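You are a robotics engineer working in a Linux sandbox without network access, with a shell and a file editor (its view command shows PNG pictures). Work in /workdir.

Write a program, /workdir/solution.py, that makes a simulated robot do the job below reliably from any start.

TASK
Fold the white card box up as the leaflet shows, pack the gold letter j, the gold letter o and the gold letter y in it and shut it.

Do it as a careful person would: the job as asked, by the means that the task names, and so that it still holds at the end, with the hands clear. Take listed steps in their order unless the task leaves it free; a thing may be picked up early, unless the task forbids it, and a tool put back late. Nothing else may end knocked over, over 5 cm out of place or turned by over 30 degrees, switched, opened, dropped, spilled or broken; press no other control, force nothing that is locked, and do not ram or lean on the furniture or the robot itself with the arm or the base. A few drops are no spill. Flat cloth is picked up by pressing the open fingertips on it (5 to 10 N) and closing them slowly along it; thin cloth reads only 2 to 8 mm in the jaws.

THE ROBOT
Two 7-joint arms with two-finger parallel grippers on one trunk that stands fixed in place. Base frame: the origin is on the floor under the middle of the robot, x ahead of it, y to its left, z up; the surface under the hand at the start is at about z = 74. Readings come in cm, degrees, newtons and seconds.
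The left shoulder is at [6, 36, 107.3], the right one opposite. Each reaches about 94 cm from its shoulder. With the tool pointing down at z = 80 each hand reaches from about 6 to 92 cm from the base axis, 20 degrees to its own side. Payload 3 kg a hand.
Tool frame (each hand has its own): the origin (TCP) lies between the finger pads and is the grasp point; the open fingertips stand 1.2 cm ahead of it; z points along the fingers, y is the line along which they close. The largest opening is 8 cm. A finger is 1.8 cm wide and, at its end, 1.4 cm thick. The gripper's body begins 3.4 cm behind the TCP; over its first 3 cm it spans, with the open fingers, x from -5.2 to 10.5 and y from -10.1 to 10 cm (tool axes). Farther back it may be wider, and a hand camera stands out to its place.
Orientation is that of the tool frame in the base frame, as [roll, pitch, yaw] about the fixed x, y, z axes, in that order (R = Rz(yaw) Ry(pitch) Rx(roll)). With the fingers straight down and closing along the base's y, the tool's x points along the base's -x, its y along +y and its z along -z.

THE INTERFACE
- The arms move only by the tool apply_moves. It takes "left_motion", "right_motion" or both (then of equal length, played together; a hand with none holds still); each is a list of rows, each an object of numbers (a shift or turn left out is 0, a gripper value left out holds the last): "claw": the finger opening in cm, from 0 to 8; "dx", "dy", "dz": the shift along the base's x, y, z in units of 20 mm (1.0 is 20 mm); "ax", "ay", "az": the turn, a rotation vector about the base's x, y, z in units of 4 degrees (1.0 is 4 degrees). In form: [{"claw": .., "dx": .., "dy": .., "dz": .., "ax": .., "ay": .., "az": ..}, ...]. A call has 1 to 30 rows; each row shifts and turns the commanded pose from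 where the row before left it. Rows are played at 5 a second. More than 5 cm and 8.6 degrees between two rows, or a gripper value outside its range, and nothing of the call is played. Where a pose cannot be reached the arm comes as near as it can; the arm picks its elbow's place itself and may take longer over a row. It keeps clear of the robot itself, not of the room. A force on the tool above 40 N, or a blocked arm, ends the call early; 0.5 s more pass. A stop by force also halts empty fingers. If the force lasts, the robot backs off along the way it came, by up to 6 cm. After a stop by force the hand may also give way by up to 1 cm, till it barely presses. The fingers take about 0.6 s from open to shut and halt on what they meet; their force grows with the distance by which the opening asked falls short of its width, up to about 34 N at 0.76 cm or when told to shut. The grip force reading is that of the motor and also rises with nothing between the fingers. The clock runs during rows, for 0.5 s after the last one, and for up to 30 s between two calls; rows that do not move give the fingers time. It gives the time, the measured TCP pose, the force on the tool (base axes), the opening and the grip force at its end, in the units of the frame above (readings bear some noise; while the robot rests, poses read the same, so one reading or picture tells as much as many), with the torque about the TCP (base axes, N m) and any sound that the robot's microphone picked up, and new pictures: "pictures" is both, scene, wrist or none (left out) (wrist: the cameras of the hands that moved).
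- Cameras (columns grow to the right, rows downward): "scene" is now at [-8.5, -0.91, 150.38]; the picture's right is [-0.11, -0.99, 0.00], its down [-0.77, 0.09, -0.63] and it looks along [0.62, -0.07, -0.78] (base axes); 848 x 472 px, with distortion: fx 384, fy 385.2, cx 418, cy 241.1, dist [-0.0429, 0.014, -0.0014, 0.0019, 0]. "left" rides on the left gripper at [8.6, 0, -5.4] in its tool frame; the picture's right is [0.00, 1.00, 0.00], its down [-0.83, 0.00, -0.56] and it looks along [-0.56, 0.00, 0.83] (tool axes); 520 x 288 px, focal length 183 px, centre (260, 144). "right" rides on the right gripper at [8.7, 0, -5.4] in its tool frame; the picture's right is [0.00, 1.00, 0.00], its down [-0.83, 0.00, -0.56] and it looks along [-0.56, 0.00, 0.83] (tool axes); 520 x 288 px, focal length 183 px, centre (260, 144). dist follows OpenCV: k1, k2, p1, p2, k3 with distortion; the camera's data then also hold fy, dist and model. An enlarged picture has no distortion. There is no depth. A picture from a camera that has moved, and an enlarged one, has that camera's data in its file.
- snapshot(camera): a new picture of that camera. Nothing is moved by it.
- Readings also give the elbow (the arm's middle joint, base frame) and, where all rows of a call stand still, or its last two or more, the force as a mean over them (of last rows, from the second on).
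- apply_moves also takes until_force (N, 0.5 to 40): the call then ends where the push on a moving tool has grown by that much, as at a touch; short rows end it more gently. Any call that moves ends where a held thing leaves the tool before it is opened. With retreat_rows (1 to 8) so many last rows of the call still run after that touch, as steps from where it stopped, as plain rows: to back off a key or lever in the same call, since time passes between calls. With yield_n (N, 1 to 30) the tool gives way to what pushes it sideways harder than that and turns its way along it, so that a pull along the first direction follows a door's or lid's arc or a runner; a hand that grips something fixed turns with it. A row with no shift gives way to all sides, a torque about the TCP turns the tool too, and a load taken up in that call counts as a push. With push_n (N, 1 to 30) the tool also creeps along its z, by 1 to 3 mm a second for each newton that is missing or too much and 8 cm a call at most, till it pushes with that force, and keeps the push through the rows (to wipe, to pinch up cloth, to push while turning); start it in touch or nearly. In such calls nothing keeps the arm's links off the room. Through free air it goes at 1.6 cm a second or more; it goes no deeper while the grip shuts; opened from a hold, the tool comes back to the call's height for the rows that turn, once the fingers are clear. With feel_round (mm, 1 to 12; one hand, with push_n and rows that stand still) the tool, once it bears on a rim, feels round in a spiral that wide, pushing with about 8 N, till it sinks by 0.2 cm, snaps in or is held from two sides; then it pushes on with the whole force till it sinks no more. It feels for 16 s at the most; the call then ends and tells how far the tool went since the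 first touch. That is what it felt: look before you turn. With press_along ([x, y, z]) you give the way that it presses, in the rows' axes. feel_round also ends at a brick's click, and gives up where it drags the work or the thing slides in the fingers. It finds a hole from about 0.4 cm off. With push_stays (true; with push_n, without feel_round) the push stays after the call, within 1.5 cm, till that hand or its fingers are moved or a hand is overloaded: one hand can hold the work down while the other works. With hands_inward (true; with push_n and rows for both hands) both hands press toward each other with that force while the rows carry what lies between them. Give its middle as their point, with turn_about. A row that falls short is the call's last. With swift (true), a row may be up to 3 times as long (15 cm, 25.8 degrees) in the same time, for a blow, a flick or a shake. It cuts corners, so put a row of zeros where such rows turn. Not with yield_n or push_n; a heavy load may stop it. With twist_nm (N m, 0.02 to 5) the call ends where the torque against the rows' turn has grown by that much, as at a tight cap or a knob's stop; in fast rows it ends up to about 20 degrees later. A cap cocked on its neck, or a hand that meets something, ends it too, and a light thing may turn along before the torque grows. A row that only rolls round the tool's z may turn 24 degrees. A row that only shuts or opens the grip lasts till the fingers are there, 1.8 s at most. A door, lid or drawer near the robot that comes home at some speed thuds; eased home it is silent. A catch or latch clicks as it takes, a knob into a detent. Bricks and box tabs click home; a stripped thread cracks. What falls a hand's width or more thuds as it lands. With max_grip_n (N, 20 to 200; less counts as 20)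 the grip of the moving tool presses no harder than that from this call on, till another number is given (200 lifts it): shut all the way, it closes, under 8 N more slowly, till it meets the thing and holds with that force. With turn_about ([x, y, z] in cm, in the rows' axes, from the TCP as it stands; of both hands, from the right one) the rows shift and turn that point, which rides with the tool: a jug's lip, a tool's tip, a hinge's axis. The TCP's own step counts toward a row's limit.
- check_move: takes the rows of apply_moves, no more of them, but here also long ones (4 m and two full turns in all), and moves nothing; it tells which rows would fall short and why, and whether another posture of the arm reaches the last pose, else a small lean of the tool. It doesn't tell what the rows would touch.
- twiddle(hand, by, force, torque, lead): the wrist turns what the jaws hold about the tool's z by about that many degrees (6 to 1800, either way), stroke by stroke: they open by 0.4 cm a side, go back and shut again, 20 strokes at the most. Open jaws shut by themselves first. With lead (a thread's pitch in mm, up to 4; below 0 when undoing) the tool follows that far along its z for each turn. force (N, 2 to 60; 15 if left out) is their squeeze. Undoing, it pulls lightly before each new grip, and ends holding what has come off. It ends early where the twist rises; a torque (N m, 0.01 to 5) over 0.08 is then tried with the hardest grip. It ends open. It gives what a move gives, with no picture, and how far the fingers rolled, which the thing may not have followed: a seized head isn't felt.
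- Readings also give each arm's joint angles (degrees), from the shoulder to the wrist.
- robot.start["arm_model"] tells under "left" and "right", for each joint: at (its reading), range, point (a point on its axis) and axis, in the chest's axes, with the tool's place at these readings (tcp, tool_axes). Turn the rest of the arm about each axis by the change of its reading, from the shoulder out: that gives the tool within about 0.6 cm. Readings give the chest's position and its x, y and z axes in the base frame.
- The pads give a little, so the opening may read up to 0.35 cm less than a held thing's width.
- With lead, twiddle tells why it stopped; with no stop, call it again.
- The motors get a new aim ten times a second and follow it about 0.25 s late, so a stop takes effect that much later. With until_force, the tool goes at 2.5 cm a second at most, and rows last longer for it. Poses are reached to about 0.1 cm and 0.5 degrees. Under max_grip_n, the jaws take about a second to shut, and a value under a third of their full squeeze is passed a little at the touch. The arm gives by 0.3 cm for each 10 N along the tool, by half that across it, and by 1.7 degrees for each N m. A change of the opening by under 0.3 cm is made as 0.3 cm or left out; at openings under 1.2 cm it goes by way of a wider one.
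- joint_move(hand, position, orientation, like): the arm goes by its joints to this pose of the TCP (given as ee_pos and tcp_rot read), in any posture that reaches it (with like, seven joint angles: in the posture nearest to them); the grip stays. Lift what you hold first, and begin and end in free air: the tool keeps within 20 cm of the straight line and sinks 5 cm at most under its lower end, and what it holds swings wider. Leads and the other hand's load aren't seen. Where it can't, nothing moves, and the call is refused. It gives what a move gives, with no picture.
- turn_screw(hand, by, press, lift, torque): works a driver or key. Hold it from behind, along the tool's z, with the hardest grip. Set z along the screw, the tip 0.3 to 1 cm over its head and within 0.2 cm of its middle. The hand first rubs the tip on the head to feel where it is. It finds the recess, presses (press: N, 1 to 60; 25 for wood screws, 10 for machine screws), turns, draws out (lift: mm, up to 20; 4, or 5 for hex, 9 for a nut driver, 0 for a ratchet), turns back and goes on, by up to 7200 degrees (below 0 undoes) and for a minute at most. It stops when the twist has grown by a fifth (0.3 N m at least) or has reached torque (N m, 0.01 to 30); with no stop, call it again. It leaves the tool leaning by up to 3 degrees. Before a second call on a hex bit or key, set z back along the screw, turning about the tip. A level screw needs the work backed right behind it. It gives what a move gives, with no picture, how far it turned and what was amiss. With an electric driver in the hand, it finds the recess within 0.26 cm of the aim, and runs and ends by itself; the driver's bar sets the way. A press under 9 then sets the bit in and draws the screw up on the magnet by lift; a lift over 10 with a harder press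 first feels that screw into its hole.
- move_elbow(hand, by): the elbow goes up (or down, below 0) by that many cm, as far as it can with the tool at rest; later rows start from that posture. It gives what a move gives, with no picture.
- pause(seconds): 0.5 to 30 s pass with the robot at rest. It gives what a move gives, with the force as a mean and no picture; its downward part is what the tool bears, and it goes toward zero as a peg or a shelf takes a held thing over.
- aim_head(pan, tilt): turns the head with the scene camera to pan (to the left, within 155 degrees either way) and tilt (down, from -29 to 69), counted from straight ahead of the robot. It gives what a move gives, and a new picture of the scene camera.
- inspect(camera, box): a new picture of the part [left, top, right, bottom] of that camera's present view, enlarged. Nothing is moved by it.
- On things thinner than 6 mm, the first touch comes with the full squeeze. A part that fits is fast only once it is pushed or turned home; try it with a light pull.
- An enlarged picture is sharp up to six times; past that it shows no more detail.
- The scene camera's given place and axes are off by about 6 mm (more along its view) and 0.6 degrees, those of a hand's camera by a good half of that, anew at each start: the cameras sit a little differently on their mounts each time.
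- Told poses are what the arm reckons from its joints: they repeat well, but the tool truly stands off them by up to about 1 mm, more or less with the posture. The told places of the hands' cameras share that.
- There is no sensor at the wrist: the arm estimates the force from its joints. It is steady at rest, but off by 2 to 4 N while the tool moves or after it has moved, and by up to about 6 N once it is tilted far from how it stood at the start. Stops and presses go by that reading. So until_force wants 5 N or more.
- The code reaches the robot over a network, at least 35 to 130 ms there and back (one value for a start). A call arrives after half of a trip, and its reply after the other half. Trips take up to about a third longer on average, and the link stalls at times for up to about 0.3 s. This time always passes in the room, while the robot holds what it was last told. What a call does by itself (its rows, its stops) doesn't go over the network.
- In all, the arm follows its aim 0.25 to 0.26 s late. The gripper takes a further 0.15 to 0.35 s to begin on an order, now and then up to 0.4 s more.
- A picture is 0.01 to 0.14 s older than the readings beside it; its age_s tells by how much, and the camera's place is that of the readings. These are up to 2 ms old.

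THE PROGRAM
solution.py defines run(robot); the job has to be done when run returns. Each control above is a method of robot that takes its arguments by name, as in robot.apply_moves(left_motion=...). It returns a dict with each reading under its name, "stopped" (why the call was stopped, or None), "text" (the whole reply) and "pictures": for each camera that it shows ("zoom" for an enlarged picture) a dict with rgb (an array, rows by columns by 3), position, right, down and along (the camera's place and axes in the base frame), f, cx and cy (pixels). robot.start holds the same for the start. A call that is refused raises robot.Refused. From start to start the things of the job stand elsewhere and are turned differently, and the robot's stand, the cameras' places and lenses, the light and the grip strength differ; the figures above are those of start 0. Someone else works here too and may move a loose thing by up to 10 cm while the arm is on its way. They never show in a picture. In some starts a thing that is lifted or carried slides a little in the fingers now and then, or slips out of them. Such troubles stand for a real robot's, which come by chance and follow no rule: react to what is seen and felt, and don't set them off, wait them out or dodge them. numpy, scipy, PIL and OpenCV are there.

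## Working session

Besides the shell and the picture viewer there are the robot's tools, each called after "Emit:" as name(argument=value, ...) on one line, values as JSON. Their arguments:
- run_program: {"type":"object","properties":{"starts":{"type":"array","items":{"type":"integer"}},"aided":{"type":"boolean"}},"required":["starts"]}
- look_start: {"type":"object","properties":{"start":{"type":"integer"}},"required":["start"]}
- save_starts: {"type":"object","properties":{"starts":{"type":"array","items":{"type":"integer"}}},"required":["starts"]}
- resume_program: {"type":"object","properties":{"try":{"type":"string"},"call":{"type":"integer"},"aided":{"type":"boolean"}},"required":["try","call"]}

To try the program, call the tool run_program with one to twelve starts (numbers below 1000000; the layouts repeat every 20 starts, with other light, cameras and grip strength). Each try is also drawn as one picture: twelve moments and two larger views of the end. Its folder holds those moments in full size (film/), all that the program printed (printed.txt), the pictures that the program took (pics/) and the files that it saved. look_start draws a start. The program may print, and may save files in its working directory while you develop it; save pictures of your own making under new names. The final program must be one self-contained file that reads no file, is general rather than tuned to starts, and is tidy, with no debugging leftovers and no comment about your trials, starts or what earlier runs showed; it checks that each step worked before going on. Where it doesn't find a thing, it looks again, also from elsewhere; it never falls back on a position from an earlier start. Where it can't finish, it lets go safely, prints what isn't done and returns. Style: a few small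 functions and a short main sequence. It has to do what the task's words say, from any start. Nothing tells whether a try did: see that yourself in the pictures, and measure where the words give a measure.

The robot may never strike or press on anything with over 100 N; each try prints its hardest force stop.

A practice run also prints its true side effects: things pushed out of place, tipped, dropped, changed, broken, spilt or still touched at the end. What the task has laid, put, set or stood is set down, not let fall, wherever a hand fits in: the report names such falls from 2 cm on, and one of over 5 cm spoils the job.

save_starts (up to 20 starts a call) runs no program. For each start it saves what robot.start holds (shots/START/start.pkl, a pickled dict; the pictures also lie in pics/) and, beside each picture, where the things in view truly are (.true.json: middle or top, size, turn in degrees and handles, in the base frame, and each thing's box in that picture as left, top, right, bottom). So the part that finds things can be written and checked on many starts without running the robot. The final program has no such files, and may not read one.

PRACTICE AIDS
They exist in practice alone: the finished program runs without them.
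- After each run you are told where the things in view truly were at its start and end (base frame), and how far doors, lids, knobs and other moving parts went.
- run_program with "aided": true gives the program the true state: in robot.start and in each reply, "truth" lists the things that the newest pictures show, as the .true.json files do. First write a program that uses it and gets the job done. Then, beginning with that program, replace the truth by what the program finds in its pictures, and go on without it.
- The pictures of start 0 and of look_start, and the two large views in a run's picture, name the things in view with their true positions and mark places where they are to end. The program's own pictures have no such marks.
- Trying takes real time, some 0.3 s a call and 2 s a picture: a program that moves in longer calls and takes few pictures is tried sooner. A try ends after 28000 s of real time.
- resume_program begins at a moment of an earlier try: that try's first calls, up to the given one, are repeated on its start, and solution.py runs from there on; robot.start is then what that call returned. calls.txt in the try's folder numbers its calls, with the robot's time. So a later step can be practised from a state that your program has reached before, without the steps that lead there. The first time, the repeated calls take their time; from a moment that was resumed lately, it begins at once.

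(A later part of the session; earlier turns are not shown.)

```bash
cd /workdir; wc -l src/*.py; cat dev/build.sh
```

```text
   98 src/a_model.py
  176 src/b_vision.py
  172 src/d_motion.py
   71 src/e_bench.py
  371 src/f_fold.py
  203 src/g_pack.py
   64 src/h_main.py
 1155 total
#!/bin/bash
# build.sh final | build.sh CHEAT(0/1) [extra file]
cd /workdir
if [ "$1" = final ]; then cat src/*.py > solution.py; else { cat src/*.py dev/debug.py; echo "CHEAT = $1"; [ -n "$2" ] && cat "$2"; } > solution.py; fi
python3 -m pyflakes solution.py 2>/dev/null | head; python3 -c "import ast;ast.parse(open('solution.py').read())"
```

```bash
cd /workdir; cat src/a_model.py src/b_vision.py
```

```text
"""Fold the card mailer box, pack the letters j, o and y in it, and shut it.

Lengths are in cm and angles in degrees. Work is planned in the box's frame: the origin lies on the
board under the middle of the box's floor, u (X) points away from the robot, v (Y) points from the
back wall with the lid to the front wall, and Z is up. A side is FAR (+u) or NEAR (-u).
"""
import re
from typing import NamedTuple

import cv2
import numpy as np
from scipy.ndimage import map_coordinates
from scipy.spatial.transform import Rotation

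X, Y, Z = np.eye(3)
FAR, NEAR = 1, -1
FRONT, BACK = 1, -1
SIDES = (FAR, NEAR)
TABLE_HEIGHT = 74.0
TRIES = 4


class Trouble(Exception):
    """A step did not go as it should."""


def turn(axis, degrees):
    return Rotation.from_rotvec(np.radians(degrees) * np.asarray(axis, float))


def swing(start, end, degrees):
    """The unit vector that is turned from the direction start toward the direction end."""
    return np.cos(np.radians(degrees)) * start + np.sin(np.radians(degrees)) * end


# ---------------------------------------------------------------- the blank

HALF_CARD = 0.15
SIDE_U, WALL_V, EAR_V, LID_U, TAB_U = 8.65, 8.15, 7.83, 8.2, 3.0
SIDE, WALL, LID, FLAP = 5.35, 5.32, 15.27, 4.41
LID_V = -WALL_V - WALL
BACK_HINGE = np.array([0, -WALL_V, HALF_CARD])
LID_HINGE = BACK_HINGE + WALL * Z


def blank_panels():
    """name: (parent, direction away from the hinge, flat outline that starts on the hinge)."""
    def band(v0, u0, v1, u1):
        return [(-u0, v0), (u0, v0), (u1, v1), (-u1, v1)]

    panels = {
        'floor': (None, Y, band(-WALL_V, SIDE_U, WALL_V, SIDE_U)),
        'front': ('floor', Y, band(WALL_V, 8.8, 13.46, 8.8)),
        'rim': ('front', Y, band(13.46, 8.4, 14.16, 8.4)),
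        'inner': ('rim', Y, band(14.16, 8.4, 19.25, 8.15)),
        'back': ('floor', -Y, band(-WALL_V, 8.8, LID_V, 8.8)),
        'lid': ('back', -Y, band(LID_V, LID_U, LID_V - LID, LID_U)),
        'flap': ('lid', -Y, band(LID_V - LID, 7.7, LID_V - LID - FLAP, 6.55)),
    }
    wing = [(0.7, 0), (0.85, 0.9), (1.5, 1.7), (2.6, 2.7), (3.8, 3.5), (5.5, 4.45), (12.8, 4.45), (14.5, 0)]
    ear = [(9.0, EAR_V), (13.8, EAR_V), (13.8, 11.8), (12.8, 13.8), (9.0, 13.8)]
    for s in SIDES:
        side = [(SIDE_U, -EAR_V), (14.0, -EAR_V), (14.0, EAR_V), (SIDE_U, EAR_V)]
        panels['side', s] = ('floor', s * X, [(s * u, v) for u, v in side])
        panels['wing', s] = ('lid', s * X, [(s * (LID_U + d), LID_V - a) for a, d in wing])
        for end in (FRONT, BACK):
            panels['ear', s, end] = (('side', s), end * Y, [(s * u, end * v) for u, v in ear])
    return {name: (parent, out, np.array([(u, v, HALF_CARD) for u, v in outline]))
            for name, (parent, out, outline) in panels.items()}


def outline_samples(outline):
    """Points along a flat outline, with their tangents and outward normals."""
    points, normals = [], []
    for a, b in zip(outline, np.roll(outline, -1, axis=0)):
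        length = np.linalg.norm(b - a)
        normal = np.cross(b - a, Z) / length
        count = int(length / 0.7)
        for i in range(count):
            points.append(a + (b - a) * (i + 0.5) / count)
            normals.append(normal * np.sign(normal @ (a - outline.mean(axis=0))))
    return np.array(points), np.cross(Z, normals), np.array(normals)


PANELS = blank_panels()
EDGES = {name: outline_samples(outline) for name, (_, _, outline) in PANELS.items()}


def placements(shape):
    """(rotation matrix, shift) of each panel in the base frame, for a pose and fold angles."""
    placed = {None: (turn(Z, shape['yaw']).as_matrix(), np.array([shape['x'], shape['y'], shape['z']]))}
    for name, (parent, out, outline) in PANELS.items():
        fold = cv2.Rodrigues(np.radians(shape.get(name, 0.0)) * np.array([out[1], -out[0], 0]))[0]
        matrix, shift = placed[parent]
        placed[name] = matrix @ fold, shift + matrix @ (outline[0] - fold @ outline[0])
    return placed


# ---------------------------------------------------------------- vision

LOOSE_POSE = {'x': 2, 'y': 2, 'yaw': 2}


class View:
    """One picture; maps points of the base frame to its pixels."""

    def __init__(self, camera, picture):
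        self.camera, self.picture = camera, picture
        self.rgb = picture['rgb'].astype(np.float32)
        self.axes = np.array([picture[k] for k in ('right', 'down', 'along')])
        self.eye = np.array(picture['position'])

    def pixels(self, points, shape):
        """shape[camera, 0..5] is the error of the camera's mount: a shift and a turn."""
        error = np.array([shape.get((self.camera, i), 0.0) for i in range(6)])
        local = ((points - self.eye) @ self.axes.T - error[:3]) @ cv2.Rodrigues(np.radians(error[3:]))[0]
        depth = np.maximum(local[..., 2], 1e-3)
        x, y = np.clip(local[..., 0] / depth, -3, 3), np.clip(local[..., 1] / depth, -3, 3)
        k1, k2, p1, p2, k3 = self.picture.get('dist', np.zeros(5))
        r2 = x * x + y * y
        radial = 1 + r2 * (k1 + r2 * (k2 + r2 * k3))
        x, y = (x * radial + 2 * p1 * x * y + p2 * (r2 + 2 * x * x),
                y * radial + 2 * p2 * x * y + p1 * (r2 + 2 * y * y))
        f = self.picture['f']
        return np.stack([self.picture['cx'] + f * x, self.picture['cy'] + self.picture.get('fy', f) * y], -1) - 0.5

    def colours(self, pixels):
        """Red, green and blue at these pixels; nan outside the picture."""
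        at = [pixels[..., 1], pixels[..., 0]]
        return np.array([map_coordinates(self.rgb[..., c], at, order=1, cval=np.nan) + 3 for c in range(3)])

    def plan(self, shape, us, vs, height):
        """The colours on a level grid in the box's frame; rows run along u and columns along v."""
        grid = us[:, None, None] * X + vs[None, :, None] * Y + height * Z
        matrix, shift = placements(shape)[None]
        return self.colours(self.pixels(grid @ matrix.T + shift, shape))


def hidden(points, eye, placed):
    """Which points lie behind a panel of the box."""
    covered = np.zeros(len(points), bool)
    for name, (rim, _, normals) in EDGES.items():
        matrix, shift = placed[name]
        start, ends = (eye - shift) @ matrix, (points - shift) @ matrix
        share = (HALF_CARD - start[2]) / (ends[:, 2] - start[2])
        hits = start + share[:, None] * (ends - start)
        inside = (hits @ normals.T < (rim * normals).sum(axis=1)).all(axis=1)
        covered |= inside & (share > 0) & (share < 0.999)
    return covered


def rims(view, placed):
    """Points on the rims of the faces that look toward the camera, with tangents and outward normals."""
    points, tangents, normals = [], [], []
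    for name, (rim, tangent, normal) in EDGES.items():
        matrix, shift = placed[name]
        rim = rim @ matrix.T + shift
        points.append(rim + HALF_CARD * matrix[:, 2] * np.sign(matrix[:, 2] @ (view.eye - rim[0])))
        tangents.append(tangent @ matrix.T)
        normals.append(normal @ matrix.T)
    return np.vstack(points), np.vstack(tangents), np.vstack(normals)


def match_edges(view, shape, span, samples=8):
    """Looks for a step in brightness or tint within span cm of each rim point.

    Returns the pixels found, the rims' normals in the picture, which points are visible and which matched.
    """
    placed = placements(shape)
    points, tangents, normals = rims(view, placed)
    pixels, along, outward = view.pixels(np.array([points, points + 0.1 * tangents, points + 0.1 * normals]), shape)
    across = (along - pixels)[:, ::-1] * [1, -1]
    across /= np.linalg.norm(across, axis=1, keepdims=True) + 1e-9
    across *= np.sign((across * (outward - pixels)).sum(axis=1))[:, None]
    reach = np.maximum(span * view.picture['f'] / np.maximum((points - view.eye) @ view.axes[2], 1), 1.5)
    shares = np.linspace(-1, 1, 2 * samples + 1)
    spots = pixels[:, None] + (reach[:, None] * across)[:, None] * shares[:, None]
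    inner, outer = view.colours(spots - across[:, None]), view.colours(spots + across[:, None])
    red, _, blue = np.nan_to_num((inner - outer) / np.maximum(inner, outer))
    strength = np.hypot(np.maximum(blue, -0.6 * blue), blue - red)
    rows, peak = np.arange(len(points)), np.argmax((strength * np.exp(-0.6 * shares ** 2))[:, 1:-1], axis=1) + 1
    before, top, after = (strength[rows, peak + d] for d in (-1, 0, 1))
    share = shares[peak] + (after - before) / np.maximum(4 * top - 2 * before - 2 * after, 1e-6) / samples
    visible = np.isfinite(inner[0, :, samples]) & ~hidden(points, view.eye, placed)
    return pixels + (share * reach)[:, None] * across, across, visible, visible & (np.abs(share) < 1) & (top > 0.12)


def off_card(view, shape):
    """Which points just within the rims are warmer or colder in tint than the card."""
    points, _, normals = rims(view, placements(shape))
    red, _, blue = view.colours(view.pixels(points - 0.7 * normals, shape))
    tint = np.log(blue / red)
    return np.abs(tint - np.nanmedian(tint) + 0.05) > 0.1


def agreement(views, shape):
    """How much of the pictures' edges a shape explains, less shares for rims that find no edge or no card."""
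    score = 0
    for view in views:
        found, _, visible, matched = match_edges(view, shape, 0.35, samples=2)
        score += (len(np.unique(found[matched] // 4 @ [1, 1000])) - 0.15 * (visible & ~matched).sum()
                  - 0.5 * off_card(view, shape).sum())
    return score


def fit(views, shape, spreads, spans):
    """Adjusts the entries of shape that spreads names, each within its spread, to the edges seen."""
    keys = list(spreads)
    sigma = np.array([spreads[k] for k in keys])
    values = start = np.array([shape.get(k, 0.0) for k in keys])

    def shaped(values):
        return {**shape, **dict(zip(keys, values))}

    def misses(values, matches):
        trial = shaped(values)
        placed = placements(trial)
        pixels = [view.pixels(rims(view, placed)[0], trial) for view in views]
        return np.concatenate([((p - found) * across).sum(axis=1)[matched]
                               for p, (found, across, _, matched) in zip(pixels, matches)])

    for span in spans:
        matches = [match_edges(view, shaped(values), span) for view in views]
        miss = misses(values, matches)
        slopes = np.stack([(misses(values + 0.01 * d, matches) - miss) / 0.01 for d in np.diag(sigma)], axis=1)
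        change = np.zeros(len(keys))
        for tolerance in np.geomspace(1 + 3 * span, 0.7, 8):
            weights = 1 / (1 + ((miss + slopes @ change) / tolerance) ** 2) ** 2
            change = -np.linalg.solve(slopes.T * weights @ slopes + np.eye(len(keys)),
                                      slopes.T * weights @ miss + (values - start) / sigma)
        values = values + change * sigma
    return shaped(values)


def track(views, shape, folds):
    """The box's shape after a step that nudged it and was meant to make these folds ({hinge: angle} each)."""
    def best(changes):
        return max(({**shape, **change} for change in changes), key=lambda trial: agreement(views, trial))

    pose = {'x': 0.5, 'y': 0.5, 'yaw': 2}
    shape = fit(views, shape, pose, (1.2, 0.8, 0.4))
    for angles in folds:
        shares = np.linspace(0, 105 / max(angles.values()), 61 if 'lid' in angles else 27)
        shape = best({name: share * angle for name, angle in angles.items()} for share in shares)
        for name in list(angles)[1:]:
            shape = best({name: shape[name] + change} for change in range(-21, 22, 3))
    return fit(views, shape, {**pose, **{name: 3 for name in PANELS if name != 'floor'}}, (0.6, 0.4, 0.25, 0.2))


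def search_box(view, shape, reach):
    """The pose, within reach of the given one, at which the box's outline best parts card from wood."""
    cell, half = 0.5, 40
    origin = placements(shape)[None][1]
    steps = np.arange(-half - reach, half + reach + cell / 2, cell)
    red, _, blue = view.plan({**shape, 'yaw': 0}, steps, steps, 0)
    tint = np.clip(np.log(blue / red), -1, 0.1)
    tint = np.float32(np.nan_to_num(tint, nan=np.nanmedian(tint)))
    disc = cv2.getStructuringElement(cv2.MORPH_ELLIPSE, (7, 7))
    results = []
    for yaw in shape['yaw'] + np.arange(-30, 31, 2):
        placed = placements({**shape, 'yaw': yaw})
        card = np.zeros((int(2 * half / cell) + 1,) * 2, np.uint8)
        for name, (_, _, outline) in PANELS.items():
            rays = outline @ placed[name][0].T + placed[name][1] - view.eye
            corners = view.eye + rays * (origin - view.eye)[2] / rays[:, 2:] - origin
            cv2.fillConvexPoly(card, np.int32(np.round((corners[:, 1::-1] + half) / cell)), 1)
        within, around = card - cv2.erode(card, disc), cv2.dilate(card, disc) - card
        pattern = np.float32(within / within.sum() - around / around.sum())
        _, score, _, (column, row) = cv2.minMaxLoc(cv2.matchTemplate(tint, pattern, cv2.TM_CCORR))
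        results.append((score, origin[0] + row * cell - reach, origin[1] + column * cell - reach, yaw))
    score, x, y, yaw = max(results)
    return {**shape, 'x': x, 'y': y, 'yaw': yaw} if score > 0.1 else None
```

```bash
cd /workdir; cat src/d_motion.py src/e_bench.py
```

```text
# ---------------------------------------------------------------- motion

FINGER_END, FINGER_HALF, FINGER_THICK = 1.2, 0.9, 1.35
LEFT_SHOULDER = np.array([6, 36, 107.3])
READY = {'left': ([50, 16, 98], [-65, 53, 98, 133, -57, 71, 65]),
         'right': ([50, -30, 98], [-89, 54, 103, 140, -57, 70, 49])}


class Pose(NamedTuple):
    """The TCP's place, the tool's rotation, and the opening to ask for (None keeps it)."""
    at: np.ndarray
    facing: Rotation
    claw: float = None

    def moved(self, shift):
        return self._replace(at=self.at + shift)

    def up(self, height):
        return self.moved(height * Z)

    def back(self, distance):
        return self.moved(self.facing.apply(-distance * Z))

    def opened(self, claw):
        return self._replace(claw=claw)

    def turned(self, rotation, pivot=np.zeros(3)):
        return Pose(pivot + rotation.apply(self.at - pivot), rotation * self.facing, self.claw)


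def facing(yaw=0, lean_u=0, lean_v=0):
    """Fingers down, closing along v at yaw 0; the wrist leans toward +u and +v."""
    return turn(X, -lean_v) * turn(Y, lean_u) * turn(Z, yaw) * turn(Y, 180)


def tips_at(point, rotation, claw, x=0.0, y=0.0):
    """The pose that puts the spot (x, y) of the fingertips' plane on a point."""
    return Pose(np.array(point, float) - rotation.apply([x, y, FINGER_END]), rotation, claw)


def shut_tips_at(point, rotation, *directions):
    """The pose in which the shut fingertips reach just up to a point in each of these directions."""
    reach = sum(d * (np.abs(rotation.inv().apply(d)) @ [FINGER_HALF, FINGER_THICK, 0]) for d in directions)
    return tips_at(point - reach, rotation, 0)


def against(hinge, flat, inward, angle, radius, rotation):
    """Shut fingertips against the outer face of a panel that is folded from flat toward inward."""
    normal = swing(inward, -flat, angle)
    return shut_tips_at(hinge + radius * swing(flat, inward, angle) - HALF_CARD * normal, rotation, normal)


def difference(start, end):
    return end.at - start.at, (end.facing * start.facing.inv()).as_rotvec(degrees=True)


def even_steps(starts, ways, step):
    """Cuts the hands' ways into poses that lie one row apart, so that they end each leg together."""
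    tracks = [[start] for start in starts]
    for leg in range(max(map(len, ways))):
        goals = [way[min(leg, len(way) - 1)] for way in ways]
        gaps = [difference(track[-1], goal) for track, goal in zip(tracks, goals)]
        count = 1 + int(max(max(np.linalg.norm(d) / step, np.linalg.norm(a) / 8.4) for d, a in gaps))
        for track, goal, (shift, angle) in zip(tracks, goals, gaps):
            track += [Pose(goal.at - left * shift, turn(angle, -left) * goal.facing, goal.claw)
                      for left in np.linspace(1, 0, count + 1)[1:]]
    return tracks


def row_between(start, end):
    shift, angle = difference(start, end)
    row = dict(zip(('dx', 'dy', 'dz', 'ax', 'ay', 'az'), map(float, [*shift / 2, *angle / 4])))
    return row if end.claw is None else {**row, 'claw': float(end.claw)}


class Hand:
    """One arm; end is the end of the box that it works from. Poses are in the box's frame."""

    def __init__(self, bench, name, end):
        self.bench, self.name, self.end = bench, name, end
        self.aim = self.measured()

    def reading(self, name):
        return self.bench.reply[f'{self.name}_{name}']

    def measured(self):
        return Pose(np.array(self.reading('ee_pos')), Rotation.from_euler('xyz', self.reading('tcp_rot'), degrees=True))

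    def pose(self):
        origin, rotation = self.bench.frame()
        return self.measured().moved(-origin).turned(rotation.inv())

    def settle(self, stopped):
        """Takes the measured pose as the commanded one after a stop, or if a free hand is off it."""
        off = np.linalg.norm(self.aim.at - self.measured().at)
        if stopped or off > 1.5 or (off > 0.2 and np.linalg.norm(self.reading('contact_force')) < 5.5):
            self.aim = self.measured()

    def go(self, *poses, **options):
        self.bench.move({self: poses}, **options)

    def get_ready(self):
        """Goes to a posture with the elbow out, in which the two arms have room for each other."""
        position, joints = READY[self.name]
        self.bench.reply = self.bench.robot.joint_move(
            hand=self.name, position=position, orientation=[180, 0, 180], like=joints)
        self.settle(True)

    def touch_down(self, pose, above=0.5, below=1.6):
        """Lowers the hand through a pose until it touches; returns how far above the pose that is."""
        self.go(pose.up(above))
        self.go(pose.up(-below), step=0.15, until_force=6)
        return self.pose().at[2] - pose.at[2]

    def press(self, force):
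        """Presses down, and goes on pressing until this hand is moved again."""
        self.go(self.pose(), hold=5, push_n=force, push_stays=True, press_along=[0, 0, -1])

    def pinch(self, pose, what, least=0.1):
        self.go(pose.opened(0), step=0.3, hold=4)
        if self.reading('finger_gap') < least:
            raise Trouble(f'the fingers missed {what}')

    def rise(self, height):
        pose = self.pose()
        if pose.at[2] < height:
            self.go(pose.up(height - pose.at[2]))

    def back_off(self):
        """Lets go of what the fingers hold and draws them out."""
        self.go(self.pose().opened(min(self.reading('finger_gap') + 2, 8)), hold=2)
        self.go(self.pose().back(7))


class Arms:
    """The two hands, and the frame of the box that they work in."""

    def __init__(self, robot):
        self.robot, self.reply, self.clicks = robot, robot.start, 0
        self.shape = {'x': 60.0, 'y': 0.0, 'z': TABLE_HEIGHT + 1, 'yaw': 0.0}
        self.hands = self.left, self.right = Hand(self, 'left', FRONT), Hand(self, 'right', BACK)

    def frame(self):
        return np.array([self.shape[k] for k in 'xyz']), turn(Z, self.shape['yaw'])

    def wait(self, seconds):
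        self.reply = self.robot.pause(seconds=seconds)

    def move(self, ways, step=3.0, hold=0, **options):
        """Leads hands through their poses by at most step cm a row, then rests for hold rows."""
        origin, rotation = self.frame()
        hands = list(ways)
        ahead = [[pose.turned(rotation).moved(origin) for pose in way] for way in ways.values()]
        ahead = [way + [way[-1].opened(None)] * hold for way in ahead]
        while ahead[0]:
            tracks = even_steps([hand.aim for hand in hands], ahead, step)
            rows = {f'{hand.name}_motion': [row_between(*pair) for pair in zip(track, track[1:31])]
                    for hand, track in zip(hands, tracks)}
            self.reply = self.robot.apply_moves(**rows, **options)
            self.clicks += self.reply['text'].count('click')
            stopped = self.reply['stopped'] or ''
            for hand, track in zip(hands, tracks):
                hand.aim = track[:31][-1]
                hand.settle(stopped or 'push_n' in options)
            if 'as much as was asked' in stopped:
                return
            if stopped and 'held thing' not in stopped:
                raise Trouble(stopped)
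            next_row = int(re.search(r'row (\d+)', stopped)[1]) if stopped else 31
            ahead = [track[next_row:] for track in tracks]


class Bench(Arms):
    """The arms together with what the cameras tell of the box: its pose and fold angles."""

    def angle(self, *hinges):
        return sum(self.shape.get(name, 0.0) for name in hinges)

    def slid(self, shift, yaw=0):
        """Notes that the box was slid and turned."""
        origin, rotation = self.frame()
        x, y, _ = origin + rotation.apply(shift)
        self.shape.update(x=x, y=y, yaw=self.shape['yaw'] + yaw)

    def views(self):
        return [View(camera, picture) for camera, picture in self.reply['pictures'].items()]

    def park(self, yaw=90, u=0):
        """Lifts both hands to where their cameras overlook the box, and returns their views."""
        for hand in self.hands:
            hand.rise(12)
        self.move({self.left: [Pose(np.array([u, 14, 22]), facing(-yaw, 0, 8), 8)],
                   self.right: [Pose(np.array([u, -25, 25]), facing(yaw, 0, -8), 8)]}, hold=2, pictures='wrist')
        return self.views()

    def get_ready(self):
        self.right.get_ready()
        self.left.get_ready()

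    def search(self, reach):
        """Finds the box roughly with the head camera, turning the head until it is seen."""
        self.get_ready()
        for pan in (-10, -40, 20):
            self.reply = self.robot.aim_head(pan=pan, tilt=52)
            shape = search_box(*self.views(), self.shape, reach)
            if shape:
                self.shape = fit(self.views(), shape, LOOSE_POSE, (1.2, 0.6, 0.4))
                return
        raise Trouble('the box is nowhere to be seen')

    def survey(self):
        """Feels the height of the flat blank, then fits its pose and the hand cameras' mounts."""
        self.search(50)
        floor = tips_at([0, -3, 2 * HALF_CARD], facing(), 0)
        self.shape['z'] += self.right.touch_down(floor, above=4, below=3) - 0.07
        self.right.rise(15)
        self.search(12)
        views = self.park(0, -4) + self.park(170, 4) + self.park()
        mounts = {(hand.name, i): 0.3 for hand in self.hands for i in range(6)}
        self.shape = fit(views, self.shape, {**LOOSE_POSE, **mounts}, (2, 1.2, 0.8, 0.4, 0.25, 0.2))
        self.agreed = agreement(views[-2:], self.shape)
        left = next(view for view in views if view.camera == 'left')
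        self.white = np.median(left.plan(self.shape, np.arange(-6, 7), np.arange(-6, 7), 0), axis=(1, 2))

    def look(self, *folds):
        """Updates the box's pose and angles after a step that was meant to make these folds.

        Where the pictures fit much worse than the last ones did, the box is searched for anew.
        """
        views = self.park()
        self.shape = tracked = track(views, self.shape, folds)
        if agreement(views, tracked) < 0.6 * self.agreed:
            self.search(12)
            views = self.park()
            found = track(views, fit(views, self.shape, LOOSE_POSE, (2, 1.2, 0.8)), folds)
            self.shape = max(tracked, found, key=lambda shape: agreement(views, shape))
        self.agreed = agreement(views, self.shape)

    def let_go(self):
        self.right.back_off()
        self.left.back_off()
```

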